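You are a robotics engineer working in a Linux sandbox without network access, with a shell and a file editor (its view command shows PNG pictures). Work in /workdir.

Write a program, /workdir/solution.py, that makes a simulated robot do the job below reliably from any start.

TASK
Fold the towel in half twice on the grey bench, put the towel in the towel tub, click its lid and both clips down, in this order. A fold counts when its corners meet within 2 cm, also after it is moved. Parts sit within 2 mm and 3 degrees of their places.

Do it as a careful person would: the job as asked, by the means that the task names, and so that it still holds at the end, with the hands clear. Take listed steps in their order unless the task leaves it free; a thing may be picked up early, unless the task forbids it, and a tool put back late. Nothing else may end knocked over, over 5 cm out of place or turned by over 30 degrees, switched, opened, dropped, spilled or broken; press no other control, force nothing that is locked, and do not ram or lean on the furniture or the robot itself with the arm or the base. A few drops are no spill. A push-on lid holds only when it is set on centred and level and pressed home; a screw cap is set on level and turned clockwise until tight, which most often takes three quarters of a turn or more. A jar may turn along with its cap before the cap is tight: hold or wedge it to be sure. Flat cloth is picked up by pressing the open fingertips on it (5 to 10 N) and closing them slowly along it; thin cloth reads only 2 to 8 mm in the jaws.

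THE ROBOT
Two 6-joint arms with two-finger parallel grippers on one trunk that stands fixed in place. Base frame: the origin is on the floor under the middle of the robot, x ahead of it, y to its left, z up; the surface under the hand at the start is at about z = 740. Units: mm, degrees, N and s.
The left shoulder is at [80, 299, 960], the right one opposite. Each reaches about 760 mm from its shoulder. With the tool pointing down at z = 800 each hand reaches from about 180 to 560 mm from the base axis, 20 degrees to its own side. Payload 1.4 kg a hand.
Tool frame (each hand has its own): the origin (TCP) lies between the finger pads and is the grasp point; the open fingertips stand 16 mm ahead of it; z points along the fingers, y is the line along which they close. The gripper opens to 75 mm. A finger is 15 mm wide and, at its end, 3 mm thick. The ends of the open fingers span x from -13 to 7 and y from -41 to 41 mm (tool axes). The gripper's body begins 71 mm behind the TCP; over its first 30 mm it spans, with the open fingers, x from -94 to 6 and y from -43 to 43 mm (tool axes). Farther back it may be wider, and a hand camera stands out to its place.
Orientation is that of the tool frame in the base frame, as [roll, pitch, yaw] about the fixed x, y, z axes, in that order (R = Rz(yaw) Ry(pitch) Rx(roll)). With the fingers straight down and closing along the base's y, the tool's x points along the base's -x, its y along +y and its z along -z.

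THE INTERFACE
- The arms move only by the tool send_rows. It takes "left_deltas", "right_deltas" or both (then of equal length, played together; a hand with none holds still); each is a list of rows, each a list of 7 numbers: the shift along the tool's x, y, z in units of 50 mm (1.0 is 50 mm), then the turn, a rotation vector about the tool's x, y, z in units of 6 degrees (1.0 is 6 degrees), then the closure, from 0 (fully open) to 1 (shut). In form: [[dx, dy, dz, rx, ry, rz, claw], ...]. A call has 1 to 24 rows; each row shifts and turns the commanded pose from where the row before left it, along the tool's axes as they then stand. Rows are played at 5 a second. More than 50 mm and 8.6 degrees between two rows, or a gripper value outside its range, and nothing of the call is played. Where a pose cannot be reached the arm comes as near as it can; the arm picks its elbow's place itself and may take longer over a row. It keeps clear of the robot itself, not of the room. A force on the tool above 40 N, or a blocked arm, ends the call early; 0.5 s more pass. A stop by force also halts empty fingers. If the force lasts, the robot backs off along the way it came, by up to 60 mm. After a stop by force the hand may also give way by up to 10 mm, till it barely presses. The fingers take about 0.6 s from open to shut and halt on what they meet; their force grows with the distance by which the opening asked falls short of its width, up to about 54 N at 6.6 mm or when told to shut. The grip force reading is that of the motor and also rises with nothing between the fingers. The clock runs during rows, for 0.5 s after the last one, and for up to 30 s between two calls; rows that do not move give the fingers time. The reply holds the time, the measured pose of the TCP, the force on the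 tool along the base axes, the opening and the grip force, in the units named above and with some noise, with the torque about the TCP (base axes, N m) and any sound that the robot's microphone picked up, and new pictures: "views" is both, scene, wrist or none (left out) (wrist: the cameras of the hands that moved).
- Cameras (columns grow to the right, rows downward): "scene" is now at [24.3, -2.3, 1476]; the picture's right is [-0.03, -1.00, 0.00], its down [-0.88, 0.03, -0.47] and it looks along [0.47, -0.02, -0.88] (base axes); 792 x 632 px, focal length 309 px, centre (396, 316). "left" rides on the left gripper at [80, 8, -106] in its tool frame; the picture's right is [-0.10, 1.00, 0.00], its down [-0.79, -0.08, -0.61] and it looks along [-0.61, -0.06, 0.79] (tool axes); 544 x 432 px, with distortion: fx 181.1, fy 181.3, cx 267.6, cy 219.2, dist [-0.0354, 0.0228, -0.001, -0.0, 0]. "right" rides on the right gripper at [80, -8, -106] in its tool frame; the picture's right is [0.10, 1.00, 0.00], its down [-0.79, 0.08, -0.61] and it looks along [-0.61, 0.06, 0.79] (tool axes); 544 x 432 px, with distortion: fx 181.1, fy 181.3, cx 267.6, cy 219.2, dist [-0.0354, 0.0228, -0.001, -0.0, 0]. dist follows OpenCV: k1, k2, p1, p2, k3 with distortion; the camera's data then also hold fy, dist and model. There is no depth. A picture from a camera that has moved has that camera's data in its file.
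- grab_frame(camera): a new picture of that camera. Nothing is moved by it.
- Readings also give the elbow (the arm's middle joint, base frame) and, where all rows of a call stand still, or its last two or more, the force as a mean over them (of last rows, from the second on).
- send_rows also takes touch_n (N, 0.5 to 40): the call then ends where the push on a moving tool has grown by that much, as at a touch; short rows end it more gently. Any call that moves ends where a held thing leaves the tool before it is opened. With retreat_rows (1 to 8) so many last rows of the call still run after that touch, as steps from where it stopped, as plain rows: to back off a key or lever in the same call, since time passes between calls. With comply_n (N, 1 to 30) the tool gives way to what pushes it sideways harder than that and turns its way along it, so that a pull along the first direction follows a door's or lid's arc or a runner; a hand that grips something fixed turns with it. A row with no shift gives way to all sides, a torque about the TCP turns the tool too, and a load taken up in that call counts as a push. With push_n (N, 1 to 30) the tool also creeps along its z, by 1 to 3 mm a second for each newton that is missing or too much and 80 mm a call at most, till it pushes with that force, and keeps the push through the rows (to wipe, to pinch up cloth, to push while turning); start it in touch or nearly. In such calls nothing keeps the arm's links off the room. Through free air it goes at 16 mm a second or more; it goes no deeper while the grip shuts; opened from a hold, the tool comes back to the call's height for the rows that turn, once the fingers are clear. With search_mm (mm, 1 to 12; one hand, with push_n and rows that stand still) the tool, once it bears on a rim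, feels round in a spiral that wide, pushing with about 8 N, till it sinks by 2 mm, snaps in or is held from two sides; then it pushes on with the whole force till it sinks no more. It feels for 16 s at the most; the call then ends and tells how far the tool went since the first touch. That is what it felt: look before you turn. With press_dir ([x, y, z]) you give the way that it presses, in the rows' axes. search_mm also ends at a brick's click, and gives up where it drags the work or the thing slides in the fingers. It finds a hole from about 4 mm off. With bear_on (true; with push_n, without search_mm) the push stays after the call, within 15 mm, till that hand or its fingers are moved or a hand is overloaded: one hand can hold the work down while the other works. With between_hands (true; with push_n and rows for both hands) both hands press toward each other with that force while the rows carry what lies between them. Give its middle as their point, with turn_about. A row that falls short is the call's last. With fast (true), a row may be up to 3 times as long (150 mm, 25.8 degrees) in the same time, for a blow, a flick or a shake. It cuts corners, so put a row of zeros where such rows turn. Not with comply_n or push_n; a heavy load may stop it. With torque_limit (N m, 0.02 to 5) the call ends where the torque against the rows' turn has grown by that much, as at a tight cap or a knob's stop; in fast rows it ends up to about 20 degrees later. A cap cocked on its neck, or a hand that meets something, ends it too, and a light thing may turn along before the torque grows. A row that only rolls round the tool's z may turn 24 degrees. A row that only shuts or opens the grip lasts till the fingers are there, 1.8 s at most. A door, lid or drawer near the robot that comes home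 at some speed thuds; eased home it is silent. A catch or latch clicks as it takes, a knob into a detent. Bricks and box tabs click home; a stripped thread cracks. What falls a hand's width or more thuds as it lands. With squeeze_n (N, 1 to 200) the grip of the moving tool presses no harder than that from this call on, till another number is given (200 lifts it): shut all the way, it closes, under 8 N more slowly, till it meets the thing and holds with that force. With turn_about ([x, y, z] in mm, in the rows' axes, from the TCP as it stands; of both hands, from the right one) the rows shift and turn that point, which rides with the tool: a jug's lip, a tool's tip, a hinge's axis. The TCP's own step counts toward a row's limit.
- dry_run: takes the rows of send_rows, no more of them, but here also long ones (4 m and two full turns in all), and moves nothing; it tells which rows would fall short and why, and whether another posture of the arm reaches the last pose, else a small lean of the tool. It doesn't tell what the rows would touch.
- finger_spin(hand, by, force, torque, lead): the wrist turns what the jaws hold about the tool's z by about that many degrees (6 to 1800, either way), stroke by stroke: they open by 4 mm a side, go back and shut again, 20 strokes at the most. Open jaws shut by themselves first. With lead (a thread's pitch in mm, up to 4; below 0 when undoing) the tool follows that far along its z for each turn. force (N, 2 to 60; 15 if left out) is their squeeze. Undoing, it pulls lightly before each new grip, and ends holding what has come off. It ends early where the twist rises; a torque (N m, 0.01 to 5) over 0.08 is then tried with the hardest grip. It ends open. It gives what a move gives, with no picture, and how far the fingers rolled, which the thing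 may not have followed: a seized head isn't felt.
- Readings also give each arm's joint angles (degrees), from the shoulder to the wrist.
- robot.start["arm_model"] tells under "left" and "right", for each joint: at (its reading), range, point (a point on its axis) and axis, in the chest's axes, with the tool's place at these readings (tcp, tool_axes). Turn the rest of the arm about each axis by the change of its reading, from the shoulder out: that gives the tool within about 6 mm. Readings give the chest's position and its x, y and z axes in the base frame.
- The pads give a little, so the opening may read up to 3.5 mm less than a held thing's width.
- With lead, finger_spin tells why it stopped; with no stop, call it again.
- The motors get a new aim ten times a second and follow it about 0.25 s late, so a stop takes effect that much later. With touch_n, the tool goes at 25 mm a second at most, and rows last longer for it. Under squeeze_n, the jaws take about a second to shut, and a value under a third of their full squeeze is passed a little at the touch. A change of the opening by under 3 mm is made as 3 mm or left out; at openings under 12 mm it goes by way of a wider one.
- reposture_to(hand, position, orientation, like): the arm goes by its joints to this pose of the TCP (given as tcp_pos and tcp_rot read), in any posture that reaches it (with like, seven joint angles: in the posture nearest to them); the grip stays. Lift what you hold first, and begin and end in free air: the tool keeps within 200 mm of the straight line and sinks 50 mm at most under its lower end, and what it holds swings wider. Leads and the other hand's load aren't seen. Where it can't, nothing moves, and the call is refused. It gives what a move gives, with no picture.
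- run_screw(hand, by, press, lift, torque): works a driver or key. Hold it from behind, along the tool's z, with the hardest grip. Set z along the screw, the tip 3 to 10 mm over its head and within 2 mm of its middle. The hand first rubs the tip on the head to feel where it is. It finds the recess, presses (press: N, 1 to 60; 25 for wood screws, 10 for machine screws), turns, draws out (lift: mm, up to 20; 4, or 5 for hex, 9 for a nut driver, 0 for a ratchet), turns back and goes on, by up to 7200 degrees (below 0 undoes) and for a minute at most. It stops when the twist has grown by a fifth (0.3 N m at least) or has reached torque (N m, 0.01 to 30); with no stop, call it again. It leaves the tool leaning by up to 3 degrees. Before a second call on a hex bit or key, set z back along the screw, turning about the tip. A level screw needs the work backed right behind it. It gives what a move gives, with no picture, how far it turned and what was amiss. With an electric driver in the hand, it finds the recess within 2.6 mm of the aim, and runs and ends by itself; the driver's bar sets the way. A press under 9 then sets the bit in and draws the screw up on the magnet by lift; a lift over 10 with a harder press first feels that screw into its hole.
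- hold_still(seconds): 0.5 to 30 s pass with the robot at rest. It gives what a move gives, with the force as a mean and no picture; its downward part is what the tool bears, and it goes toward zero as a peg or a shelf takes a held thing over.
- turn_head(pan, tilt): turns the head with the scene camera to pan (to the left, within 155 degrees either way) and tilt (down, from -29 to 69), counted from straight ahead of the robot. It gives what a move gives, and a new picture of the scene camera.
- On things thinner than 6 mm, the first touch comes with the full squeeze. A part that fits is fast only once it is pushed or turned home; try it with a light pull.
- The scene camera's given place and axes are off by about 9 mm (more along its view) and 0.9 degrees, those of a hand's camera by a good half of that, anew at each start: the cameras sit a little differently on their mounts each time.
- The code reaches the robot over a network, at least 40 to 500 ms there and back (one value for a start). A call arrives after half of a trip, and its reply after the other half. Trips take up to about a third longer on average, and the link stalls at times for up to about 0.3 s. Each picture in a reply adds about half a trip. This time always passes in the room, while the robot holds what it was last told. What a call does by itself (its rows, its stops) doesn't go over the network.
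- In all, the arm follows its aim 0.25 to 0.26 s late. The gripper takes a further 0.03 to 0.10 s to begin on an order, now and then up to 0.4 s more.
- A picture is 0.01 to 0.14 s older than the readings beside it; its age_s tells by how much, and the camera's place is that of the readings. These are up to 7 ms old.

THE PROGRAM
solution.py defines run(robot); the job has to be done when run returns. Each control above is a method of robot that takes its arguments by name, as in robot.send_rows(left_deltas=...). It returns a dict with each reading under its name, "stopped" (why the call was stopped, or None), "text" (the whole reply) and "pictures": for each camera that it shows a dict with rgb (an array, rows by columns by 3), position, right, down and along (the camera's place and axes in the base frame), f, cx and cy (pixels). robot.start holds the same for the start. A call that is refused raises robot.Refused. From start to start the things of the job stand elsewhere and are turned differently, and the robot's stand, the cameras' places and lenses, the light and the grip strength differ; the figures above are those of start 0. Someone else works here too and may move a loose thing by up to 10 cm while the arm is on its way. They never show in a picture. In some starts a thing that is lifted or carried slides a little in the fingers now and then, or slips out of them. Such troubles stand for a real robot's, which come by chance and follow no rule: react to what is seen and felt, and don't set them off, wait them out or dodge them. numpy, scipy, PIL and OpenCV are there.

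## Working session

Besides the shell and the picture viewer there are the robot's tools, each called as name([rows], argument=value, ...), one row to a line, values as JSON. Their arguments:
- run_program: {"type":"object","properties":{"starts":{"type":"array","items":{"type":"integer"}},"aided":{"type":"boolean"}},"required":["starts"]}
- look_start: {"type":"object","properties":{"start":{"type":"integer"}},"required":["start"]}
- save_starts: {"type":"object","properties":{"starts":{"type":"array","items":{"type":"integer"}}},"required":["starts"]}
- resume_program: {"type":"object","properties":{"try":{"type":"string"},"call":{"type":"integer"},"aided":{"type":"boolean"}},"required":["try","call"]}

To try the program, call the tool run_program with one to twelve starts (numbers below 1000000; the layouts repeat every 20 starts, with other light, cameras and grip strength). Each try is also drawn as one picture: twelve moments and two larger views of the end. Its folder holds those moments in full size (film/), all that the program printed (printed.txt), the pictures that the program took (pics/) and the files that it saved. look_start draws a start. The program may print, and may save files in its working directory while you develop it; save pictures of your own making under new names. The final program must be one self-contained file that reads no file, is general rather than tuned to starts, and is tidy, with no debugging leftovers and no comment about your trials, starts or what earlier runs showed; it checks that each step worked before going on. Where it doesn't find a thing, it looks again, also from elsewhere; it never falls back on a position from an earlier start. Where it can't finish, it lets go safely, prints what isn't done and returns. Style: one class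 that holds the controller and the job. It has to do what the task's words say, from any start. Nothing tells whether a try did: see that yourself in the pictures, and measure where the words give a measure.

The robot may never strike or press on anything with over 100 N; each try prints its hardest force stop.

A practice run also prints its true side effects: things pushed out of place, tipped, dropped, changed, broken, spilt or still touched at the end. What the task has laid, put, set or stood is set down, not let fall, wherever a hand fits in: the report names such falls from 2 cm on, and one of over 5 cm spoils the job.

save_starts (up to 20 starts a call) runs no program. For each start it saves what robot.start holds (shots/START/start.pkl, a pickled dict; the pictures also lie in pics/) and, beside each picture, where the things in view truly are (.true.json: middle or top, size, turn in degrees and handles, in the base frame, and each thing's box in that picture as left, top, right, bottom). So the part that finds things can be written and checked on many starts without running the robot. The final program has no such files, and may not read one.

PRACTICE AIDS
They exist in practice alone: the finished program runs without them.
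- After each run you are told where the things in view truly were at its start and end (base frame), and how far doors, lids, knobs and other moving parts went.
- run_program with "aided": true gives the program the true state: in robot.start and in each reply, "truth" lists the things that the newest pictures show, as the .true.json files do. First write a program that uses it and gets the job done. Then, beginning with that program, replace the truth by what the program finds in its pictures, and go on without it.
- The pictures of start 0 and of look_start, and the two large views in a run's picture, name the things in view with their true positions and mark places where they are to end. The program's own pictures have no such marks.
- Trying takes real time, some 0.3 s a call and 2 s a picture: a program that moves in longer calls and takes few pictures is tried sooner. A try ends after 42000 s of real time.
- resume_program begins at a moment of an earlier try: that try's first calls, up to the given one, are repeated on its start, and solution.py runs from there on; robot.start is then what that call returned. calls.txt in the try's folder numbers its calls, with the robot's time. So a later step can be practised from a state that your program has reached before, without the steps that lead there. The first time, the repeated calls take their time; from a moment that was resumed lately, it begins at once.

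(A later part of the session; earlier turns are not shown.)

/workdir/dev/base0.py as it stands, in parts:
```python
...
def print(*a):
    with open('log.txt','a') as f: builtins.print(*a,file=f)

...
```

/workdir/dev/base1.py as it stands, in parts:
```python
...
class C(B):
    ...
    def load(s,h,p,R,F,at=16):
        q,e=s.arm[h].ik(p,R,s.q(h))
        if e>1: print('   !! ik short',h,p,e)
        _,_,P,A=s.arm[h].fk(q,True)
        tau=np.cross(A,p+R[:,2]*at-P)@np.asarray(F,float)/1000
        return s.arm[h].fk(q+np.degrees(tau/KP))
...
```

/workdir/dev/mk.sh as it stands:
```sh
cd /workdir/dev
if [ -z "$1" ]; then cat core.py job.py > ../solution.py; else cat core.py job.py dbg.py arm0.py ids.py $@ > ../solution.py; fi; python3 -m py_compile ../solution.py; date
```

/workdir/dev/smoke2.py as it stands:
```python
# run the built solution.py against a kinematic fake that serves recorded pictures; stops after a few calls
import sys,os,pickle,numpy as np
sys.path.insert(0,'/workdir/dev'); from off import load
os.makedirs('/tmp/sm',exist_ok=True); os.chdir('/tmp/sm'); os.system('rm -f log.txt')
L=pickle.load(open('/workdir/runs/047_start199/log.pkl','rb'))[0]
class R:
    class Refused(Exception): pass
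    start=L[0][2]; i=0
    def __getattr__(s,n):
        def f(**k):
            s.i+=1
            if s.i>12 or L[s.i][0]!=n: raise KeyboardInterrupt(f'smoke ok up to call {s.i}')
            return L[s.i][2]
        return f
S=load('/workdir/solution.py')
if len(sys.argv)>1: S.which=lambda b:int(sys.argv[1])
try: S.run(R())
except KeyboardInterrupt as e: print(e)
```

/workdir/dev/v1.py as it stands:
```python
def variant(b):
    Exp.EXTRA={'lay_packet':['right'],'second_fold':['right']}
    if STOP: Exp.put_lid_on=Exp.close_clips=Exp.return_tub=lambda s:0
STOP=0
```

View /workdir/runs/093_start4009/film.png

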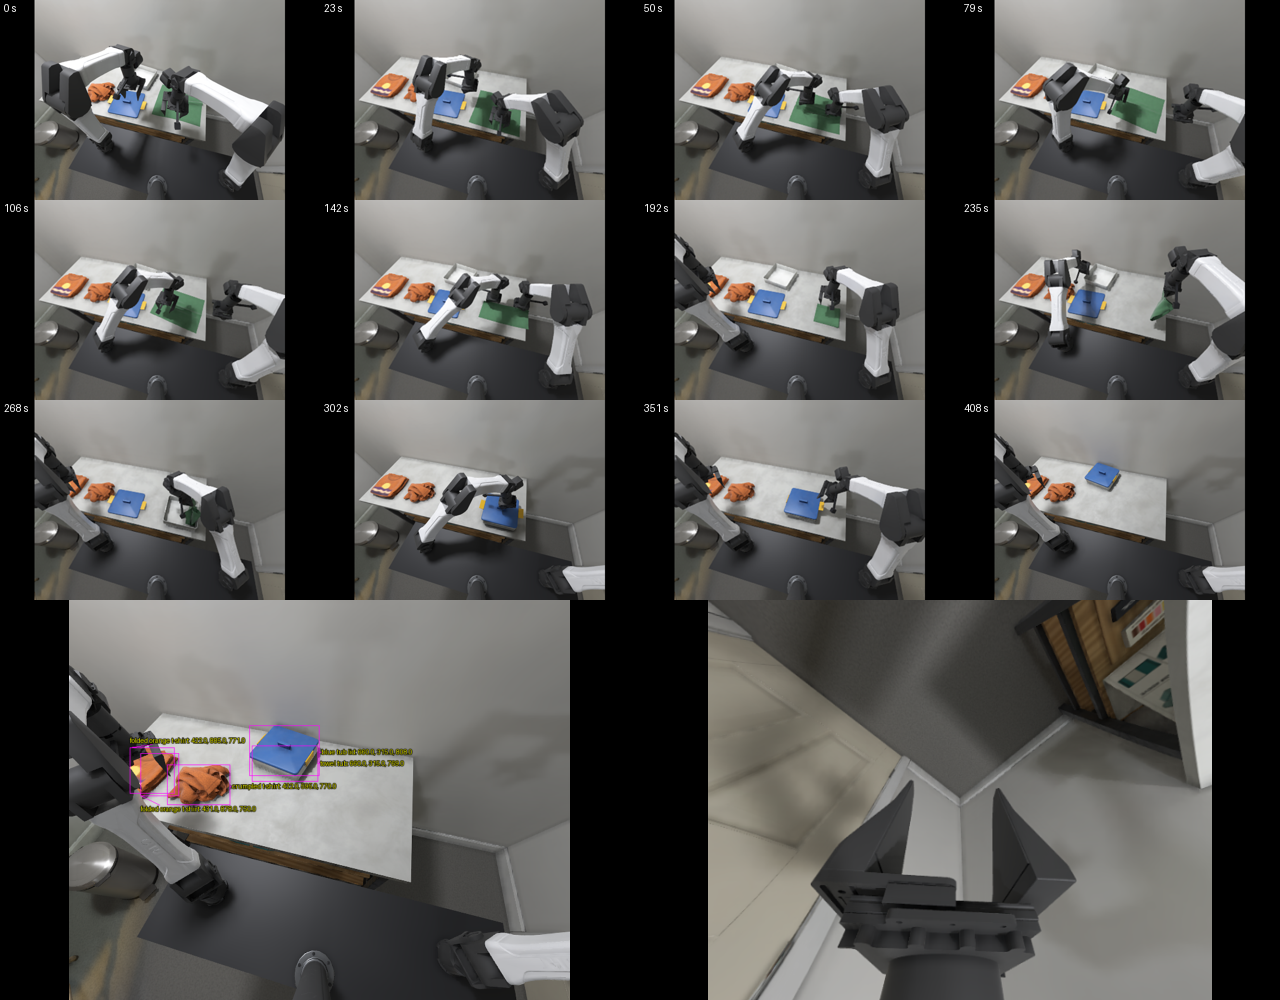

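```bash
cd /workdir/runs/093_start4009; ls pics | grep png | sed 's/.png//' | tr '\n' ' '; cat ../../dev/pm.py; cat ../../dev/mont.py | head -30
```

```text
000_left 000_right 000_scene 002_scene 005_left 006_right 014_left 015_right 017_left 018_right 021_left 022_right 025_left 026_right 030_left 032_left 035_left 039_left 047_left 048_right 051_left 052_right 055_left 056_right 060_left 068_left 069_right 072_left 073_right 075_left 076_right 079_left 080_right 088_right 096_right 098_right 102_right 107_right 113_right 114_scene 116_left 128_left 131_scene 133_scene 156_scene 158_left 160_left 164_left 165_scene 167_left 168_scene 173_left 174_scene 176_left 178_left 180_left 190_right 201_left 205_scene 207_left 209_left 212_left # montage by call index: pm.py cols crop(l,t,r,b|-) scale run:idx[,idx..] ...   idx may be "name+k": k-th picture after ...
import sys,pickle,numpy as np
from PIL import Image,ImageDraw
cols=int(sys.argv[1]); crop=None if sys.argv[2]=='-' else tuple(map(int,sys.argv[2].split(','))); sc=float(sys.argv[3]); ims=[]
for a in sys.argv[4:]:
    r,ix=a.split(':'); b,s=r.split('/'); L=pickle.load(open(f'/workdir/runs/{b}_start{s}/log.pkl','rb'))[0]
    for i in map(int,ix.split(',')):
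        while not L[i][2].get('pictures'): i+=1
        n,p=list(L[i][2]['pictures'].items())[0]; im=Image.fromarray(np.uint8(p['rgb']))
        if n=='scene': im=im.crop((210,170,560,448)).resize((544,432),Image.BICUBIC)
        if crop: im=im.crop(crop) if n!='scene' else im.resize((crop[2]-crop[0],crop[3]-crop[1]))
        im=im.resize((int(im.width*sc),int(im.height*sc)),Image.BICUBIC); ImageDraw.Draw(im).text((3,3),f'{s} #{i} {n}',fill='red'); ims.append(im)
w,h=ims[0].size; W=Image.new('RGB',(w*cols,h*((len(ims)+cols-1)//cols)))
for i,im in enumerate(ims): W.paste(im,(i%cols*w,i//cols*h))
W.save('/workdir/pics/z.png')
import sys
from PIL import Image, ImageDraw
# usage: mont.py out cols scale file[:l,t,r,b] ...
out,cols,sc=sys.argv[1],int(sys.argv[2]),float(sys.argv[3]); ims=[]
for a in sys.argv[4:]:
    f,*c=a.split(':'); im=Image.open(f).convert('RGB')
    if c: im=im.crop(tuple(map(int,c[0].split(','))))
    k=sc if len(c)<2 else float(c[1])
    im=im.resize((int(im.width*k),int(im.height*k)),Image.BICUBIC); ImageDraw.Draw(im).text((3,3),f.split('/')[-1],fill='red'); ims.append(im)
w=max(i.width for i in ims);h=max(i.height for i in ims)
W=Image.new('RGB',(w*cols,h*((len(ims)+cols-1)//cols)))
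for i,im in enumerate(ims): W.paste(im,(i%cols*w,i//cols*h))
W.save(out)
```

```bash
cd /workdir/runs/093_start4009/pics; python3 ../../../dev/mont.py /workdir/pics/z.png 5 0.68 014_left.png 017_left.png 021_left.png 025_left.png 030_left.png 032_left.png 035_left.png 039_left.png 047_left.png 051_left.png 055_left.png 060_left.png 068_left.png 072_left.png 075_left.png 079_left.png 088_right.png 107_right.png 113_right.png 156_scene.png:200,170,744,602
```

```text
(no output)
```

View /workdir/pics/z.png

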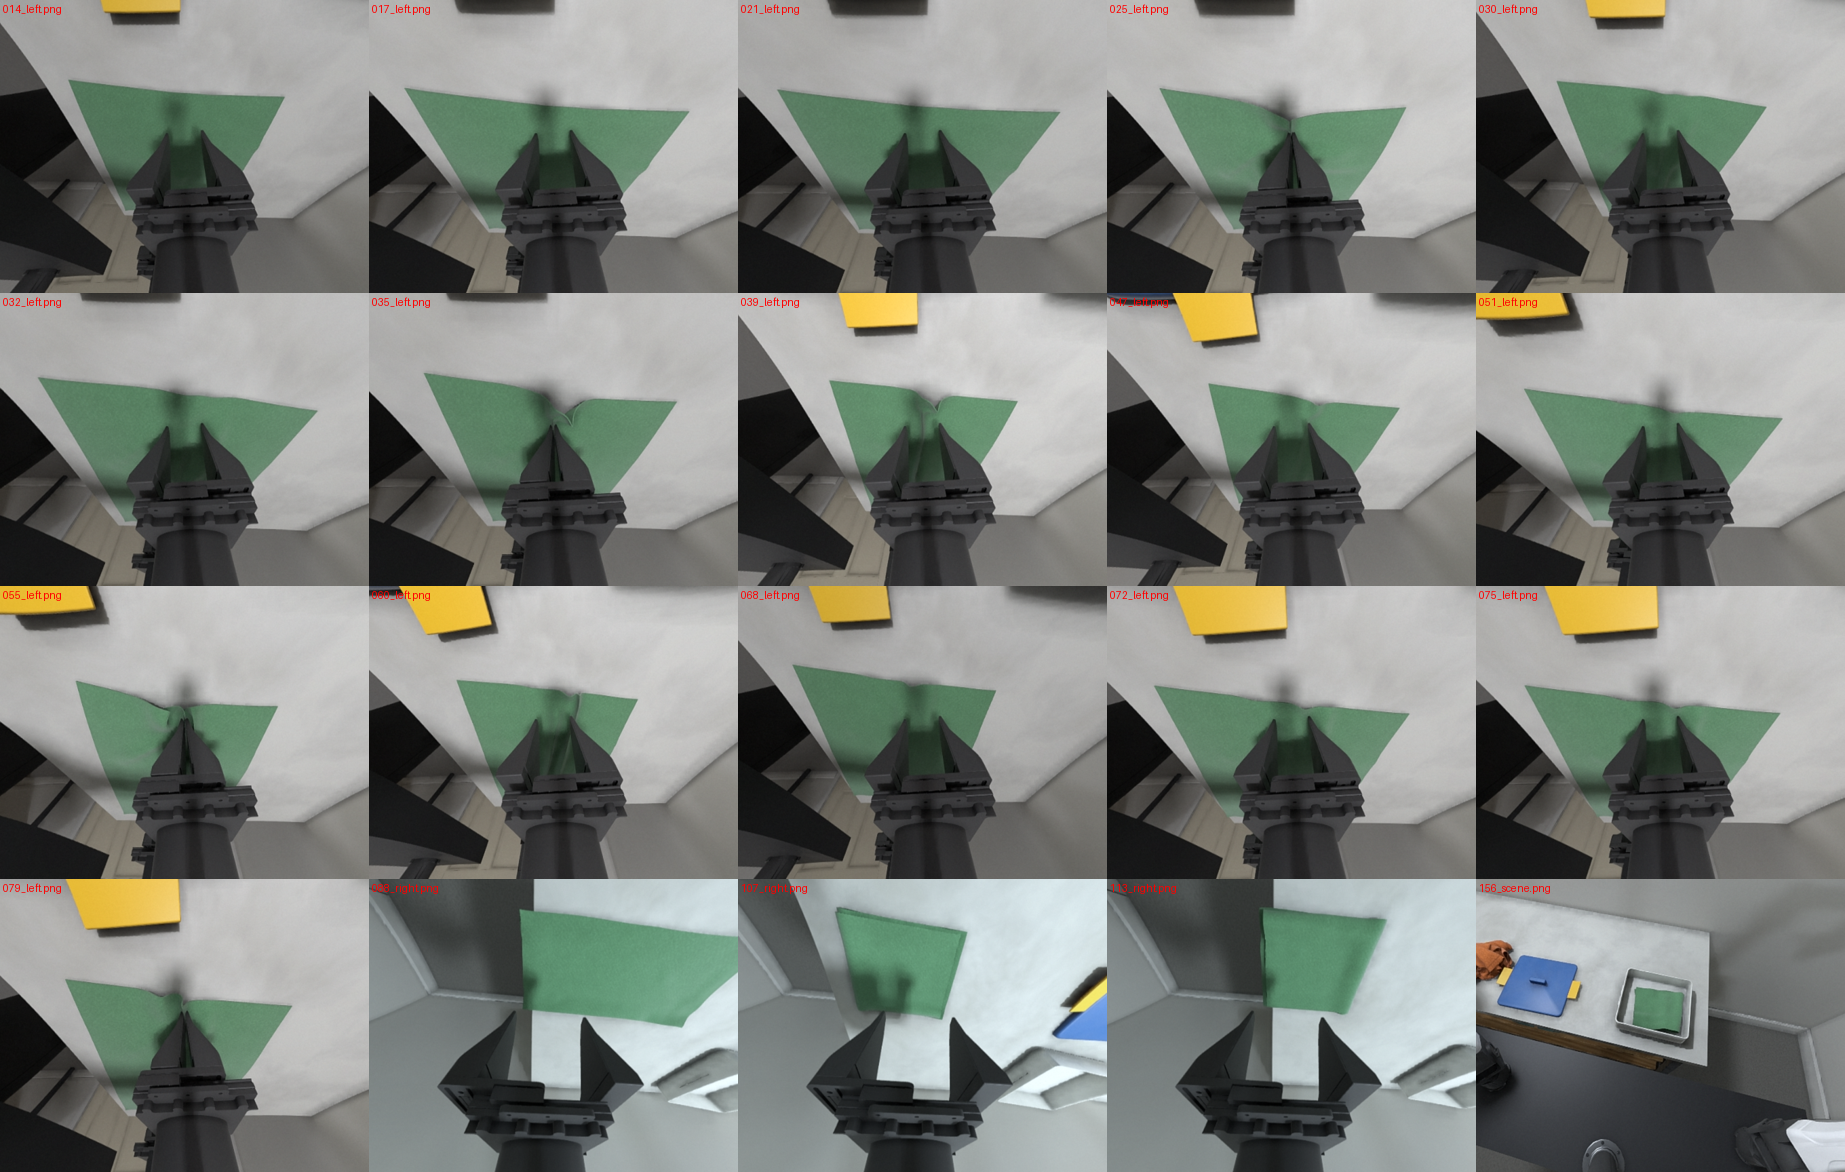

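```bash
cd /workdir/dev; cp job.py job_094.py; sh mk.sh v1.py; python3 smoke2.py 2>&1 | tail -3
```

```text
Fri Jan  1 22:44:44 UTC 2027
smoke ok up to call 13
```

run_program(starts=[4002,4010,4011,4012,4013,4014,4015,4016,4017,4018,4019,4022], aided=true)

```text
start 4002: the program ran to its end; ended at 316 s after 140 calls; force stops 0; side effects: none; picture: runs/094_start4002/film.png
truly, at the start (base frame, mm): towel middle [339.0, -205.0, 742.0], its own corners [[197.0, -382.0, 743.0], [477.0, -381.0, 741.0], [488.0, -30.0, 741.0], [193.0, -29.0, 741.0]], 95% lying open; grey bench top [419.0, 250.0, 740.0], turned -90.0 degrees; towel tub top [569.0, 120.0, 744.0], turned 92.0 degrees; towel tub middle [569.0, 120.0, 769.0], turned 92.0 degrees; blue tub lid middle [284.0, 181.0, 758.0], turned -87.0 degrees; crumpled t-shirt middle [322.0, 445.0, 770.0], its own corners (two of the hem, then the upper outer ends) [[245.0, 465.0, 742.0], [311.0, 416.0, 744.0], [310.0, 359.0, 741.0], [267.0, 534.0, 741.0]], the middle of its top edge [421.0, 420.0, 749.0], 18% lying open; left tub clip middle [278.0, 313.0, 754.0], turned to 99.9 degrees (shut 0.0, open 100.0); right tub clip middle [290.0, 49.0, 754.0], turned to 99.9 degrees (shut 0.0, open 100.0); folded orange t-shirt middle [322.0, 735.0, 771.0], turned -89.0 degrees; folded orange t-shirt middle [331.0, 728.0, 750.0], turned -91.0 degrees
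truly, at the end (base frame, mm): grey bench top [419.0, 250.0, 740.0], turned -90.0 degrees; towel tub middle [558.0, 109.0, 769.0], turned 92.0 degrees; blue tub lid middle [558.0, 109.0, 808.0], turned -88.0 degrees; crumpled t-shirt middle [322.0, 445.0, 770.0], its own corners (two of the hem, then the upper outer ends) [[245.0, 465.0, 742.0], [311.0, 416.0, 744.0], [310.0, 359.0, 741.0], [267.0, 534.0, 741.0]], the middle of its top edge [421.0, 420.0, 749.0], 18% lying open; folded orange t-shirt middle [322.0, 735.0, 771.0], turned -89.0 degrees; folded orange t-shirt middle [331.0, 728.0, 750.0], turned -91.0 degrees
truly, parts that move: left tub clip turns from 0 (shut) to 100 (open) degrees: 99.9 at the start, 0 to 99.9 on the way, -0 at the end; right tub clip turns from 0 (shut) to 100 (open) degrees: 99.9 at the start, -0 to 99.9 on the way, -0 at the end
The towel lies folded in the tub, and the lid and both clips are down.

start 4010: the program ran to its end; ended at 284 s after 123 calls; force stops 0; side effects: none; picture: runs/094_start4010/film.png
truly, at the start (base frame, mm): towel middle [401.0, -167.0, 742.0], its own corners [[258.0, -343.0, 743.0], [539.0, -343.0, 741.0], [550.0, 8.0, 741.0], [255.0, 10.0, 741.0]], 93% lying open; grey bench top [469.0, 300.0, 740.0], turned -90.0 degrees; towel tub top [584.0, 193.0, 744.0], turned 93.0 degrees; towel tub middle [584.0, 193.0, 769.0], turned 93.0 degrees; blue tub lid middle [340.0, 162.0, 758.0], turned -87.0 degrees; right tub clip middle [347.0, 30.0, 754.0], turned to 99.9 degrees (shut 0.0, open 100.0); left tub clip middle [334.0, 294.0, 754.0], turned to 99.9 degrees (shut 0.0, open 100.0); crumpled t-shirt middle [372.0, 495.0, 770.0], its own corners (two of the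 hem, then the upper outer ends) [[295.0, 515.0, 742.0], [361.0, 466.0, 744.0], [360.0, 409.0, 741.0], [317.0, 584.0, 741.0]], the middle of its top edge [471.0, 470.0, 749.0], 18% lying open
truly, at the end (base frame, mm): grey bench top [469.0, 300.0, 740.0], turned -90.0 degrees; towel tub middle [569.0, 197.0, 769.0], turned 93.0 degrees; blue tub lid middle [569.0, 197.0, 808.0], turned -87.0 degrees; crumpled t-shirt middle [372.0, 495.0, 770.0], its own corners (two of the hem, then the upper outer ends) [[295.0, 515.0, 742.0], [361.0, 466.0, 744.0], [360.0, 409.0, 741.0], [317.0, 584.0, 741.0]], the middle of its top edge [471.0, 470.0, 749.0], 18% lying open; folded orange t-shirt middle [381.0, 778.0, 750.0], turned -91.0 degrees; left tub clip middle [562.0, 317.0, 785.0], turned to -0.0 degrees (shut 0.0, open 100.0)
truly, parts that move: right tub clip turns from 0 (shut) to 100 (open) degrees: 99.9 at the start, -0 to 99.9 on the way, -0 at the end; left tub clip turns from 0 (shut) to 100 (open) degrees: 99.9 at the start, -0 to 99.9 on the way, -0 at the end
The towel lies folded in the tub, and the lid and both clips are down.

start 4011: the program ran to its end; ended at 308 s after 135 calls; force stops 0; side effects: none; picture: runs/094_start4011/film.png
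truly, at the start (base frame, mm): towel middle [461.0, -158.0, 742.0], its own corners [[324.0, -340.0, 743.0], [605.0, -330.0, 741.0], [604.0, 22.0, 741.0], [309.0, 13.0, 741.0]], 94% lying open; grey bench top [519.0, 300.0, 740.0], turned -90.0 degrees; towel tub top [653.0, 190.0, 744.0], turned -9.0 degrees; towel tub middle [653.0, 190.0, 769.0], turned -9.0 degrees; blue tub lid middle [387.0, 178.0, 758.0], turned -91.0 degrees; crumpled t-shirt middle [422.0, 495.0, 770.0], its own corners (two of the hem, then the upper outer ends) [[345.0, 515.0, 742.0], [411.0, 466.0, 744.0], [410.0, 409.0, 741.0], [367.0, 584.0, 741.0]], the middle of its top edge [521.0, 470.0, 749.0], 18% lying open; right tub clip middle [384.0, 46.0, 754.0], turned to 99.9 degrees (shut 0.0, open 100.0); left tub clip middle [389.0, 311.0, 754.0], turned to 99.9 degrees (shut 0.0, open 100.0); folded orange t-shirt middle [422.0, 785.0, 771.0], turned -89.0 degrees; folded orange t-shirt middle [431.0, 778.0, 750.0], turned -91.0 degrees
truly, at the end (base frame, mm): grey bench top [519.0, 300.0, 740.0], turned -90.0 degrees; towel tub middle [647.0, 174.0, 769.0], turned -10.0 degrees; blue tub lid middle [647.0, 174.0, 808.0], turned -10.0 degrees; crumpled t-shirt middle [422.0, 495.0, 770.0], its own corners (two of the hem, then the upper outer ends) [[345.0, 515.0, 742.0], [411.0, 466.0, 744.0], [410.0, 409.0, 741.0], [367.0, 584.0, 741.0]], the middle of its top edge [521.0, 470.0, 749.0], 18% lying open; folded orange t-shirt middle [422.0, 785.0, 771.0], turned -89.0 degrees; folded orange t-shirt middle [431.0, 778.0, 750.0], turned -91.0 degrees
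truly, parts that move: right tub clip turns from 0 (shut) to 100 (open) degrees: 99.9 at the start, -0 to 99.9 on the way, -0 at the end; left tub clip turns from 0 (shut) to 100 (open) degrees: 99.9 at the start, -0 to 99.9 on the way, -0 at the end; mailer front wall turns from 90 (shut) to 0 (open) degrees: 0 at the start, 0 to 0 on the way, 0 at the end
The towel lies folded in the tub, and the lid and both clips are down.

start 4012: the program ran to its end; ended at 323 s after 124 calls; force stops 0; side effects: none; picture: runs/094_start4012/film.png
truly, at the start (base frame, mm): towel middle [360.0, -105.0, 742.0], its own corners [[204.0, -270.0, 743.0], [483.0, -292.0, 741.0], [522.0, 57.0, 741.0], [228.0, 82.0, 741.0]], 94% lying open; grey bench top [469.0, 350.0, 740.0], turned -90.0 degrees; towel tub top [602.0, 313.0, 744.0], turned -81.0 degrees; towel tub middle [602.0, 313.0, 769.0], turned -81.0 degrees; blue tub lid middle [350.0, 229.0, 758.0], turned -92.0 degrees; crumpled t-shirt middle [372.0, 545.0, 770.0], its own corners (two of the hem, then the upper outer ends) [[295.0, 565.0, 742.0], [361.0, 516.0, 744.0], [360.0, 459.0, 741.0], [317.0, 634.0, 741.0]], the middle of its top edge [471.0, 520.0, 749.0], 18% lying open; right tub clip middle [345.0, 97.0, 754.0], turned to 99.9 degrees (shut 0.0, open 100.0); left tub clip middle [355.0, 362.0, 754.0], turned to 99.9 degrees (shut 0.0, open 100.0); folded orange t-shirt middle [372.0, 835.0, 771.0], turned -89.0 degrees; folded orange t-shirt middle [381.0, 828.0, 750.0], turned -91.0 degrees
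truly, at the end (base frame, mm): grey bench top [469.0, 350.0, 740.0], turned -90.0 degrees; towel tub middle [583.0, 310.0, 769.0], turned -80.0 degrees; blue tub lid middle [583.0, 310.0, 808.0], turned -80.0 degrees; crumpled t-shirt middle [372.0, 545.0, 770.0], its own corners (two of the hem, then the upper outer ends) [[295.0, 565.0, 742.0], [361.0, 516.0, 744.0], [360.0, 459.0, 741.0], [317.0, 634.0, 741.0]], the middle of its top edge [471.0, 520.0, 749.0], 18% lying open; folded orange t-shirt middle [372.0, 835.0, 771.0], turned -89.0 degrees; folded orange t-shirt middle [381.0, 828.0, 750.0], turned -91.0 degrees; left tub clip middle [563.0, 428.0, 785.0], turned to -0.0 degrees (shut 0.0, open 100.0)
truly, parts that move: right tub clip turns from 0 (shut) to 100 (open) degrees: 99.9 at the start, -0 to 99.9 on the way, -0 at the end; left tub clip turns from 0 (shut) to 100 (open) degrees: 99.9 at the start, -0 to 99.9 on the way, -0 at the end
The towel lies folded in the tub, and the lid and both clips are down.

start 4013: the program ran to its end; ended at 298 s after 132 calls; force stops 0; side effects: none; picture: runs/094_start4013/film.png
truly, at the start (base frame, mm): towel middle [405.0, -31.0, 742.0], its own corners [[252.0, -199.0, 743.0], [532.0, -215.0, 741.0], [564.0, 135.0, 741.0], [270.0, 153.0, 741.0]], 94% lying open; grey bench top [519.0, 400.0, 740.0], turned -90.0 degrees; towel tub top [643.0, 328.0, 744.0], turned -7.0 degrees; towel tub middle [643.0, 328.0, 769.0], turned -7.0 degrees; blue tub lid middle [387.0, 296.0, 758.0], turned -92.0 degrees; right tub clip middle [382.0, 163.0, 754.0], turned to 99.9 degrees (shut 0.0, open 100.0); left tub clip middle [392.0, 428.0, 754.0], turned to 99.9 degrees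 (shut 0.0, open 100.0); crumpled t-shirt middle [422.0, 595.0, 770.0], its own corners (two of the hem, then the upper outer ends) [[345.0, 615.0, 742.0], [411.0, 566.0, 744.0], [410.0, 509.0, 741.0], [367.0, 684.0, 741.0]], the middle of its top edge [521.0, 570.0, 749.0], 18% lying open
truly, at the end (base frame, mm): grey bench top [519.0, 400.0, 740.0], turned -90.0 degrees; towel tub middle [630.0, 327.0, 769.0], turned -7.0 degrees; blue tub lid middle [630.0, 327.0, 808.0], turned -7.0 degrees; crumpled t-shirt middle [422.0, 595.0, 770.0], its own corners (two of the hem, then the upper outer ends) [[345.0, 615.0, 742.0], [411.0, 566.0, 744.0], [410.0, 509.0, 741.0], [367.0, 684.0, 741.0]], the middle of its top edge [521.0, 570.0, 749.0], 18% lying open; left tub clip middle [510.0, 340.0, 785.0], turned to -0.0 degrees (shut 0.0, open 100.0); folded orange t-shirt middle [422.0, 885.0, 771.0], turned -89.0 degrees; folded orange t-shirt middle [431.0, 878.0, 750.0], turned -91.0 degrees
truly, parts that move: right tub clip turns from 0 (shut) to 100 (open) degrees: 99.9 at the start, -0 to 99.9 on the way, -0 at the end; left tub clip turns from 0 (shut) to 100 (open) degrees: 99.9 at the start, -0 to 99.9 on the way, -0 at the end; mailer right front ear turns from 90 (shut) to 0 (open) degrees: -0 at the start, -0 to -0 on the way, -0 at the end; mailer front wall turns from 90 (shut) to 0 (open) degrees: 0 at the start, 0 to 0 on the way, 0 at the end
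The towel lies folded in the tub, and the lid and both clips are down.

start 4014: the program ran to its end; ended at 286 s after 130 calls; force stops 0; side effects: none; picture: runs/094_start4014/film.png
truly, at the start (base frame, mm): towel middle [414.0, -149.0, 742.0], its own corners [[266.0, -321.0, 743.0], [546.0, -330.0, 741.0], [569.0, 21.0, 741.0], [274.0, 32.0, 741.0]], 94% lying open; grey bench top [519.0, 300.0, 740.0], turned -90.0 degrees; towel tub top [643.0, 203.0, 744.0], turned -171.0 degrees; towel tub middle [643.0, 203.0, 769.0], turned -171.0 degrees; blue tub lid middle [380.0, 209.0, 758.0], turned -91.0 degrees; crumpled t-shirt middle [422.0, 495.0, 770.0], its own corners (two of the hem, then the upper outer ends) [[345.0, 515.0, 742.0], [411.0, 466.0, 744.0], [410.0, 409.0, 741.0], [367.0, 584.0, 741.0]], the middle of its top edge [521.0, 470.0, 749.0], 18% lying open; left tub clip middle [383.0, 341.0, 754.0], turned to 99.9 degrees (shut 0.0, open 100.0); right tub clip middle [378.0, 76.0, 754.0], turned to 99.9 degrees (shut 0.0, open 100.0); folded orange t-shirt middle [422.0, 785.0, 771.0], turned -89.0 degrees; folded orange t-shirt middle [431.0, 778.0, 750.0], turned -91.0 degrees
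truly, at the end (base frame, mm): grey bench top [519.0, 300.0, 740.0], turned -90.0 degrees; towel tub middle [637.0, 192.0, 769.0], turned -171.0 degrees; blue tub lid middle [637.0, 192.0, 808.0], turned 9.0 degrees; crumpled t-shirt middle [422.0, 495.0, 770.0], its own corners (two of the hem, then the upper outer ends) [[345.0, 515.0, 742.0], [411.0, 466.0, 744.0], [410.0, 409.0, 741.0], [367.0, 584.0, 741.0]], the middle of its top edge [521.0, 470.0, 749.0], 18% lying open; folded orange t-shirt middle [422.0, 785.0, 771.0], turned -89.0 degrees; folded orange t-shirt middle [431.0, 778.0, 750.0], turned -91.0 degrees
truly, parts that move: left tub clip turns from 0 (shut) to 100 (open) degrees: 99.9 at the start, -0 to 99.9 on the way, -0 at the end; right tub clip turns from 0 (shut) to 100 (open) degrees: 99.9 at the start, -0 to 99.9 on the way, -0 at the end; mailer front wall turns from 90 (shut) to 0 (open) degrees: 0 at the start, 0 to 0 on the way, 0 at the end
The towel lies folded in the tub, and the lid and both clips are down.

start 4015: the program ran to its end; ended at 286 s after 126 calls; force stops 0; side effects: none; picture: runs/094_start4015/film.png
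truly, at the start (base frame, mm): towel middle [518.0, -155.0, 742.0], its own corners [[375.0, -332.0, 743.0], [656.0, -332.0, 741.0], [667.0, 20.0, 741.0], [372.0, 21.0, 741.0]], 94% lying open; grey bench top [569.0, 300.0, 740.0], turned -90.0 degrees; towel tub top [696.0, 251.0, 744.0], turned 6.0 degrees; towel tub middle [696.0, 251.0, 769.0], turned 6.0 degrees; blue tub lid middle [429.0, 185.0, 758.0], turned -84.0 degrees; left tub clip middle [416.0, 316.0, 754.0], turned to 99.9 degrees (shut 0.0, open 100.0); right tub clip middle [442.0, 53.0, 754.0], turned to 99.9 degrees (shut 0.0, open 100.0); crumpled t-shirt middle [472.0, 495.0, 770.0], its own corners (two of the hem, then the upper outer ends) [[395.0, 515.0, 742.0], [461.0, 466.0, 744.0], [460.0, 409.0, 741.0], [417.0, 584.0, 741.0]], the middle of its top edge [571.0, 470.0, 749.0], 18% lying open
truly, at the end (base frame, mm): grey bench top [569.0, 300.0, 740.0], turned -90.0 degrees; towel tub middle [687.0, 252.0, 769.0], turned 6.0 degrees; blue tub lid middle [687.0, 252.0, 808.0], turned 6.0 degrees; crumpled t-shirt middle [472.0, 495.0, 770.0], its own corners (two of the hem, then the upper outer ends) [[395.0, 515.0, 742.0], [461.0, 466.0, 744.0], [460.0, 409.0, 741.0], [417.0, 584.0, 741.0]], the middle of its top edge [571.0, 470.0, 749.0], 18% lying open; folded orange t-shirt middle [472.0, 785.0, 771.0], turned -89.0 degrees; folded orange t-shirt middle [481.0, 778.0, 750.0], turned -91.0 degrees
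truly, parts that move: left tub clip turns from 0 (shut) to 100 (open) degrees: 99.9 at the start, -0 to 99.9 on the way, -0 at the end; right tub clip turns from 0 (shut) to 100 (open) degrees: 99.9 at the start, -0 to 99.9 on the way, -0 at the end; mailer right front ear turns from 90 (shut) to 0 (open) degrees: -0 at the start, -0 to -0 on the way, -0 at the end; mailer front wall turns from 90 (shut) to 0 (open) degrees: 0 at the start, 0 to 0 on the way, 0 at the end
The towel lies folded in the tub, and the lid and both clips are down.

start 4016: the program ran to its end; ended at 320 s after 123 calls; force stops 0; side effects: none; picture: runs/094_start4016/film.png
truly, at the start (base frame, mm): towel middle [395.0, -116.0, 742.0], its own corners [[253.0, -294.0, 743.0], [534.0, -292.0, 741.0], [543.0, 59.0, 741.0], [248.0, 59.0, 741.0]], 93% lying open; grey bench top [469.0, 350.0, 740.0], turned -90.0 degrees; towel tub top [600.0, 267.0, 744.0], turned -85.0 degrees; towel tub middle [600.0, 267.0, 769.0], turned -85.0 degrees; blue tub lid middle [336.0, 231.0, 758.0], turned 84.0 degrees; left tub clip middle [322.0, 99.0, 754.0], turned to 99.8 degrees (shut 0.0, open 100.0); right tub clip middle [350.0, 363.0, 754.0], turned to 99.8 degrees (shut 0.0, open 100.0); crumpled t-shirt middle [372.0, 545.0, 770.0], its own corners (two of the hem, then the upper outer ends) [[295.0, 565.0, 742.0], [361.0, 516.0, 744.0], [360.0, 459.0, 741.0], [317.0, 634.0, 741.0]], the middle of its top edge [471.0, 520.0, 749.0], 18% lying open
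truly, at the end (base frame, mm): grey bench top [469.0, 350.0, 740.0], turned -90.0 degrees; towel tub middle [589.0, 267.0, 769.0], turned -84.0 degrees; blue tub lid middle [589.0, 267.0, 808.0], turned 96.0 degrees; crumpled t-shirt middle [372.0, 545.0, 770.0], its own corners (two of the hem, then the upper outer ends) [[295.0, 565.0, 742.0], [361.0, 516.0, 744.0], [360.0, 459.0, 741.0], [317.0, 634.0, 741.0]], the middle of its top edge [471.0, 520.0, 749.0], 18% lying open; folded orange t-shirt middle [372.0, 835.0, 771.0], turned -89.0 degrees; folded orange t-shirt middle [381.0, 828.0, 750.0], turned -91.0 degrees; right tub clip middle [577.0, 387.0, 785.0], turned to -0.0 degrees (shut 0.0, open 100.0)
truly, parts that move: left tub clip turns from 0 (shut) to 100 (open) degrees: 99.8 at the start, 0 to 99.8 on the way, -0 at the end; right tub clip turns from 0 (shut) to 100 (open) degrees: 99.8 at the start, -0 to 99.8 on the way, -0 at the end
The towel lies folded in the tub, and the lid and both clips are down.

start 4017: the program ran to its end; ended at 274 s after 129 calls; force stops 0; side effects: none; picture: runs/094_start4017/film.png
truly, at the start (base frame, mm): towel middle [428.0, -167.0, 742.0], its own corners [[268.0, -328.0, 743.0], [547.0, -357.0, 741.0], [594.0, -9.0, 741.0], [301.0, 23.0, 741.0]], 94% lying open; grey bench top [469.0, 250.0, 740.0], turned -90.0 degrees; towel tub top [607.0, 186.0, 744.0], turned -84.0 degrees; towel tub middle [607.0, 186.0, 769.0], turned -84.0 degrees; blue tub lid middle [346.0, 156.0, 758.0], turned -89.0 degrees; crumpled t-shirt middle [372.0, 445.0, 770.0], its own corners (two of the hem, then the upper outer ends) [[295.0, 465.0, 742.0], [361.0, 416.0, 744.0], [360.0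, 359.0, 741.0], [317.0, 534.0, 741.0]], the middle of its top edge [471.0, 420.0, 749.0], 18% lying open; right tub clip middle [349.0, 23.0, 754.0], turned to 99.9 degrees (shut 0.0, open 100.0); left tub clip middle [343.0, 288.0, 754.0], turned to 99.9 degrees (shut 0.0, open 100.0); folded orange t-shirt middle [372.0, 735.0, 771.0], turned -89.0 degrees; folded orange t-shirt middle [381.0, 728.0, 750.0], turned -91.0 degrees
truly, at the end (base frame, mm): grey bench top [469.0, 250.0, 740.0], turned -90.0 degrees; towel tub middle [591.0, 184.0, 769.0], turned -83.0 degrees; blue tub lid middle [591.0, 184.0, 808.0], turned -83.0 degrees; crumpled t-shirt middle [372.0, 445.0, 770.0], its own corners (two of the hem, then the upper outer ends) [[295.0, 465.0, 742.0], [361.0, 416.0, 744.0], [360.0, 359.0, 741.0], [317.0, 534.0, 741.0]], the middle of its top edge [471.0, 420.0, 749.0], 18% lying open; folded orange t-shirt middle [372.0, 735.0, 771.0], turned -89.0 degrees; folded orange t-shirt middle [381.0, 728.0, 750.0], turned -91.0 degrees
truly, parts that move: right tub clip turns from 0 (shut) to 100 (open) degrees: 99.9 at the start, -0 to 99.9 on the way, -0 at the end; left tub clip turns from 0 (shut) to 100 (open) degrees: 99.9 at the start, -0 to 99.9 on the way, -0 at the end
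The towel lies folded in the tub, and the lid and both clips are down.

start 4018: the program ran to its end; ended at 264 s after 127 calls; force stops 0; side effects: none; picture: runs/094_start4018/film.png
truly, at the start (base frame, mm): towel middle [460.0, -4.0, 742.0], its own corners [[305.0, -170.0, 743.0], [585.0, -190.0, 741.0], [621.0, 160.0, 741.0], [327.0, 182.0, 741.0]], 94% lying open; grey bench top [519.0, 450.0, 740.0], turned -90.0 degrees; towel tub top [646.0, 409.0, 744.0], turned -101.0 degrees; towel tub middle [646.0, 409.0, 769.0], turned -101.0 degrees; blue tub lid middle [390.0, 349.0, 758.0], turned -89.0 degrees; right tub clip middle [392.0, 216.0, 754.0], turned to 99.9 degrees (shut 0.0, open 100.0); left tub clip middle [388.0, 482.0, 754.0], turned to 99.9 degrees (shut 0.0, open 100.0)
truly, at the end (base frame, mm): grey bench top [519.0, 450.0, 740.0], turned -90.0 degrees; towel tub middle [642.0, 411.0, 769.0], turned -100.0 degrees; blue tub lid middle [642.0, 411.0, 808.0], turned -100.0 degrees; crumpled t-shirt middle [422.0, 645.0, 770.0], its own corners (two of the hem, then the upper outer ends) [[345.0, 665.0, 742.0], [411.0, 616.0, 744.0], [410.0, 559.0, 741.0], [367.0, 734.0, 741.0]], the middle of its top edge [521.0, 620.0, 749.0], 18% lying open; left tub clip middle [664.0, 530.0, 785.0], turned to -0.0 degrees (shut 0.0, open 100.0)
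truly, parts that move: right tub clip turns from 0 (shut) to 100 (open) degrees: 99.9 at the start, -0 to 99.9 on the way, -0 at the end; left tub clip turns from 0 (shut) to 100 (open) degrees: 99.9 at the start, -0 to 99.9 on the way, -0 at the end; mailer front wall turns from 90 (shut) to 0 (open) degrees: 0 at the start, 0 to 0 on the way, 0 at the end
The towel lies folded in the tub, and the lid and both clips are down.

start 4019: the program ran to its end; ended at 327 s after 129 calls; force stops 0; side effects: none; picture: runs/094_start4019/film.png
truly, at the start (base frame, mm): towel middle [370.0, -190.0, 742.0], its own corners [[233.0, -372.0, 743.0], [513.0, -362.0, 741.0], [513.0, -11.0, 741.0], [218.0, -19.0, 741.0]], 94% lying open; grey bench top [469.0, 250.0, 740.0], turned -90.0 degrees; towel tub top [620.0, 154.0, 744.0], turned -92.0 degrees; towel tub middle [620.0, 154.0, 769.0], turned -92.0 degrees; blue tub lid middle [355.0, 149.0, 758.0], turned -92.0 degrees; right tub clip middle [351.0, 17.0, 754.0], turned to 99.9 degrees (shut 0.0, open 100.0); left tub clip middle [359.0, 282.0, 754.0], turned to 99.9 degrees (shut 0.0, open 100.0); crumpled t-shirt middle [372.0, 445.0, 770.0], its own corners (two of the hem, then the upper outer ends) [[295.0, 465.0, 742.0], [361.0, 416.0, 744.0], [360.0, 359.0, 741.0], [317.0, 534.0, 741.0]], the middle of its top edge [471.0, 420.0, 749.0], 18% lying open
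truly, at the end (base frame, mm): grey bench top [469.0, 250.0, 740.0], turned -90.0 degrees; towel tub middle [607.0, 156.0, 769.0], turned -91.0 degrees; blue tub lid middle [607.0, 156.0, 808.0], turned -91.0 degrees; crumpled t-shirt middle [372.0, 445.0, 770.0], its own corners (two of the hem, then the upper outer ends) [[295.0, 465.0, 742.0], [361.0, 416.0, 744.0], [360.0, 359.0, 741.0], [317.0, 534.0, 741.0]], the middle of its top edge [471.0, 420.0, 749.0], 18% lying open; folded orange t-shirt middle [372.0, 735.0, 771.0], turned -89.0 degrees; folded orange t-shirt middle [381.0, 728.0, 750.0], turned -91.0 degrees
truly, parts that move: right tub clip turns from 0 (shut) to 100 (open) degrees: 99.9 at the start, -0 to 99.9 on the way, -0 at the end; left tub clip turns from 0 (shut) to 100 (open) degrees: 99.9 at the start, -0 to 99.9 on the way, -0 at the end
The towel lies folded in the tub, and the lid and both clips are down.

start 4022: the program ran to its end; ended at 307 s after 121 calls; force stops 0; side effects: none; picture: runs/094_start4022/film.png
truly, at the start (base frame, mm): towel middle [339.0, -205.0, 742.0], its own corners [[197.0, -382.0, 743.0], [477.0, -381.0, 741.0], [488.0, -30.0, 741.0], [193.0, -29.0, 741.0]], 95% lying open; grey bench top [419.0, 250.0, 740.0], turned -90.0 degrees; towel tub top [569.0, 120.0, 744.0], turned 92.0 degrees; towel tub middle [569.0, 120.0, 769.0], turned 92.0 degrees; blue tub lid middle [284.0, 181.0, 758.0], turned -87.0 degrees; right tub clip middle [290.0, 49.0, 754.0], turned to 99.9 degrees (shut 0.0, open 100.0); left tub clip middle [278.0, 313.0, 754.0], turned to 99.9 degrees (shut 0.0, open 100.0); crumpled t-shirt middle [322.0, 445.0, 770.0], its own corners (two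 of the hem, then the upper outer ends) [[245.0, 465.0, 742.0], [311.0, 416.0, 744.0], [310.0, 359.0, 741.0], [267.0, 534.0, 741.0]], the middle of its top edge [421.0, 420.0, 749.0], 18% lying open
truly, at the end (base frame, mm): grey bench top [419.0, 250.0, 740.0], turned -90.0 degrees; towel tub middle [556.0, 114.0, 769.0], turned 92.0 degrees; blue tub lid middle [556.0, 114.0, 808.0], turned -88.0 degrees; crumpled t-shirt middle [322.0, 445.0, 770.0], its own corners (two of the hem, then the upper outer ends) [[245.0, 465.0, 742.0], [311.0, 416.0, 744.0], [310.0, 359.0, 741.0], [267.0, 534.0, 741.0]], the middle of its top edge [421.0, 420.0, 749.0], 18% lying open; folded orange t-shirt middle [322.0, 735.0, 771.0], turned -89.0 degrees; folded orange t-shirt middle [331.0, 728.0, 750.0], turned -91.0 degrees
truly, parts that move: right tub clip turns from 0 (shut) to 100 (open) degrees: 99.9 at the start, -0 to 99.9 on the way, -0 at the end; left tub clip turns from 0 (shut) to 100 (open) degrees: 99.9 at the start, -0 to 99.9 on the way, -0 at the end
The towel lies folded in the tub, and the lid and both clips are down.
```

```bash
cd /workdir/dev; python3 n2.py 094; grep -h "^END" ../runs/094*/log.txt | sed 's/.*tub(/tub(/' ; grep -n "LOST\|>>" ../runs/094*/log.txt | grep -v "heard: snap'\]\|heard: click'\]" | cut -c9-200; grep -n "refine.* 0)" ../runs/094*/log.txt | cut -c9-150; grep -n "refine (scene (lid)" ../runs/094_start4002/log.txt | head -4
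```

```text
start lie | F1 | folded spread (side out) | turned | in tub | end | grips z/opening | slides
4002 x |  5  5 | 10 (  4  -2) | 14 (  4   0) | 11 (  6   6) | 11 top 21 | 8/3.1 3/15.5 9/4.9 | 0 2 pinches 1
4010 x |  7  6 | 13 ( -2 -10) | 17 ( -2  -8) |  9 ( -4   3) |  9 top 32 | 2/2.8 6/4.5 | 0 1 pinches 1
4011 a |  9  6 | 11 (  2  -5) | 16 (  2  -2) | 17 (  0  16) | 17 top 25 | 8/3.0 3/15.5 -2/4.5 | 0 2 pinches 1
4012 x |  5  7 | 10 ( -2  -6) | 14 ( -2  -5) |  6 ( -2   0) |  6 top 19 | 4/2.9 5/4.9 | 0 1 pinches 1
4013 a |  6  6 | 13 (  0  -6) | 18 (  0  -4) |  8 ( -1   3) |  8 top 19 | -0/2.8 5/4.7 | 0 1 pinches 1
4014 a |  5 10 | 18 ( 10  -6) | 20 (  9  -6) | 12 (  8  -0) | 13 top 26 | 5/3.1 7/4.9 | 1 2 pinches 1
4015 a |  8  6 | 14 ( -1  -7) | 18 ( -2  -6) |  8 ( -3   2) |  8 top 18 | 2/2.9 8/4.8 | 0 1 pinches 1
4016 x |  5  6 |  9 ( -2  -6) | 14 ( -2  -6) | 10 ( -0   6) | 10 top 20 | 3/2.9 3/5.2 | 0 1 pinches 1
4017 x |  8  4 | 10 ( -4  -4) | 13 ( -4  -2) | 13 ( -3   4) | 13 top 21 | -1/2.9 6/4.6 | 0 1 pinches 2
4018 x |  9  7 | 11 ( -2  -4) | 13 ( -3  -3) | 10 ( -2   4) |  9 top 24 | 4/2.8 4/5.0 | 0 1 pinches 1
4019 x |  6 10 | 11 ( -2  -4) | 11 ( -3  -3) |  8 ( -2   2) |  8 top 26 | 1/2.7 5/4.6 | 0 1 pinches 1
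4022 x |  6  8 |  9 ( -2  -2) | 12 ( -3  -1) |  9 (  0   3) |  9 top 25 | 5/3.1 8/4.8 | 0 1 pinches 1
tub(0.50 0.00 0.00 0.00 0) clips -0 -0
tub(0.00 -0.50 0.00 0.00 0) clips -0 -0
tub(0.50 0.50 0.00 0.00 0) clips -0 -0
tub(0.00 -0.50 0.00 0.00 0) clips -0 -0
tub(-0.50 -0.50 0.00 0.00 0) clips -0 -0
tub(-0.50 0.50 0.00 0.00 0) clips -0 -0
tub(-0.50 0.50 0.00 0.00 0) clips -0 -0
tub(0.00 -0.50 0.00 0.00 0) clips -0 -0
tub(0.50 0.00 0.00 0.00 0) clips -0 -0
tub(0.00 0.00 0.00 0.00 0) clips -0 -0
tub(0.00 0.00 0.00 0.00 0) clips -0 -0
tub(0.00 0.00 0.00 0.00 0) clips -0 -0
094_start4013/log.txt:86:   >> 78 ['stopped in row 6 (left hand): the held thing left the tool']
094_start4013/log.txt:87:#78 t183 r635 set_lid LOST l(401 282 103) e0 o0.0 | lid(382 297 750 -92 0) clips 99 99
094_start4014/log.txt:24:   >> 15 ['stopped in row 11 (right hand): the held thing left the tool']
094_start4016/log.txt:24:   >> 15 ['stopped in row 11 (left hand): the held thing left the tool']
3:    refine (scene (lid) 0.54)(296 180 -0.00 -0.00 0.00 92)
63:    refine (scene (lid) 0.54)(279 186 -0.00 -0.00 0.00 94)
105:    refine (scene (lid) 0.83)(309 175 -2.7 0.20 0.74 94)
107:    refine (scene (lid) 0.83)(308 174 -0.01 -0.00 0.01 94)
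```

```bash
cd /workdir/dev; sed -n '80,112p' ../runs/094_start4002/log.txt | cut -c1-200; cat > l4.py <<'E'
import pickle,sys,numpy as np
L=pickle.load(open(f'/workdir/runs/{sys.argv[1]}/log.pkl','rb'))[0]; last=None
for i,(n,k,r) in enumerate(L):
    for x in r.get('truth') or []:
        if x['name']=='blue tub lid':
            c=np.array(x['centre'])
            if last is None or np.abs(c-last).max()>2: print(i,r.get('t'),c,r.get('left_tcp_pos'))
            last=c
E
python3 l4.py 094_start4002 | head -8; ls ../runs/093_start4002/film
```

```text
    see_folded ((399 -14.9 6.0) -0.17)
#65 t149 r522 take_hems  r(416 -434 0.01) e1 o74.5 | 
#66 t154 r536 take_hems  r(415 -402 -0.84) e1 o24.6 | d 7 6 1 13 x8 c0(468 -421 739) c3(467 -421 738) top 756
#67 t157 r553 take_hems  r(418 -400 9.4) e11 o4.9 | d 3 4 4 8 x9 c0(470 -423 755) c3(466 -422 753) top 758
#68 t158 r561 take_hems  r(416 -396 23.1) e2 o4.7 | d 4 4 3 9 x8 c0(468 -419 769) c3(465 -419 767) top 773
    take_hems (416 (18.8 11.2))
#69 t162 r590 take_packet  r(415 -306 246) e3 o4.7 | d 4 4 10 16 x14 c0(470 -305 1004) c3(466 -315 1002) top 1004 tub(570 116 769 92 0)
    take_packet (164 15.0)
#71 t168 r629 fetch_tub  l(348 1.1 38) e3 o2.7 | d 5 4 8 14 x13 c0(470 -305 1005) c3(466 -312 1002) top 1005 tub(379 -110 769 90 0)
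#72 t171 r641 release  l(345 4.1 132) e4 o29.6 | d 5 5 8 14 x13 c0(470 -305 1005) c3(466 -312 1003) top 1005
    refine (left (tub) 0.75)(380 -108 91)
#74 t175 r662 park  l(260 561 240) e1 o29.6 | 
    refine (scene (tub) 0.96)(380 -105 91)
#77 t178 r677 lay_packet  r(394 -160 248) e1 o4.7 | d 5 7 7 17 x14 c0(446 -148 1002) c3(444 -155 1001) top 1003
    refine (scene (tub) 0.77)(380 -105 91)
#81 t185 r710 lay_packet  r(392 -51 20.8) e9 o4.9 | d 6 8 6 17 x14 c0(443 -38 771) c3(439 -43 771) top 776
#83 t188 r722 lay_packet  r(392 -35 96) e5 o29.9 | d 3 3 8 10 x11 c0(446 -21.0 748) c3(441 -27.0 750) top 761 tub(378 -106 769 90 0)
#84 t192 r725 park  r(260 -562 240) e2 o29.9 | 
    refine (scene (tub) 0.98)(379 -101 91)
#86 t198 r729 take_handle  l(280 185 133) e2 o44.7 | 
    refine (left (lid) 0.57)(279 184 0.00 -0.00 0.00 94)
#88 t201 r733 take_handle  l(303 182 39) e30 o0.0 | lid(313 172 750 -88 0) clips 100 100
#89 t204 r735 release  l(278 187 99) e4 o75.0 | lid(312 171 750 -87 0) clips 100 100
#90 t209 r738 park  l(260 559 238) e2 o75.0 | 
    box ((295 165 779) 3.8 (212 227))
    refine (scene (lid) 0.83)(309 175 -2.7 0.20 0.74 94)
    box ((306 173 750) 3.8 (220 236))
    refine (scene (lid) 0.83)(308 174 -0.01 -0.00 0.01 94)
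    refine (scene (tub) 0.98)(379 -102 91)
#93 t215 r744 take_handle  l(309 174 131) e1 o45.0 | 
    refine (left (lid) 0.57)(308 174 -0.01 -0.01 0.01 94)
#95 t218 r747 take_handle  l(308 175 20.3) e1 o15.5 | 
    refine (left (lid) 0.52)(308 173 -0.55 -0.35 0.18 94)
0 0.0 [284. 181. 758.] [265.1, 457.4, 964.9]
88 201.2 [313. 172. 758.] [302.2, 176.7, 796.7]
97 223.5 [ 376. -103.  825.] [372.5, -108.4, 852.7]
100 224.8 [ 375. -103.  819.] [371.5, -109.1, 847.2]
103 226.1 [ 376. -105.  822.] [372.9, -110.0, 850.1]
104 227.7 [ 377. -105.  809.] [373.2, -110.4, 836.3]
110 238.2 [410.  93. 808.] [410.1, 92.4, 832.1]
120 258.4 [408.  90. 808.] [407.5, 213.0, 922.1]
00_0s.png
01_11s.png
02_32s.png
03_46s.png
04_67s.png
05_83s.png
06_101s.png
07_109s.png
08_113s.png
09_115s.png
10_116s.png
11_126s.png
```

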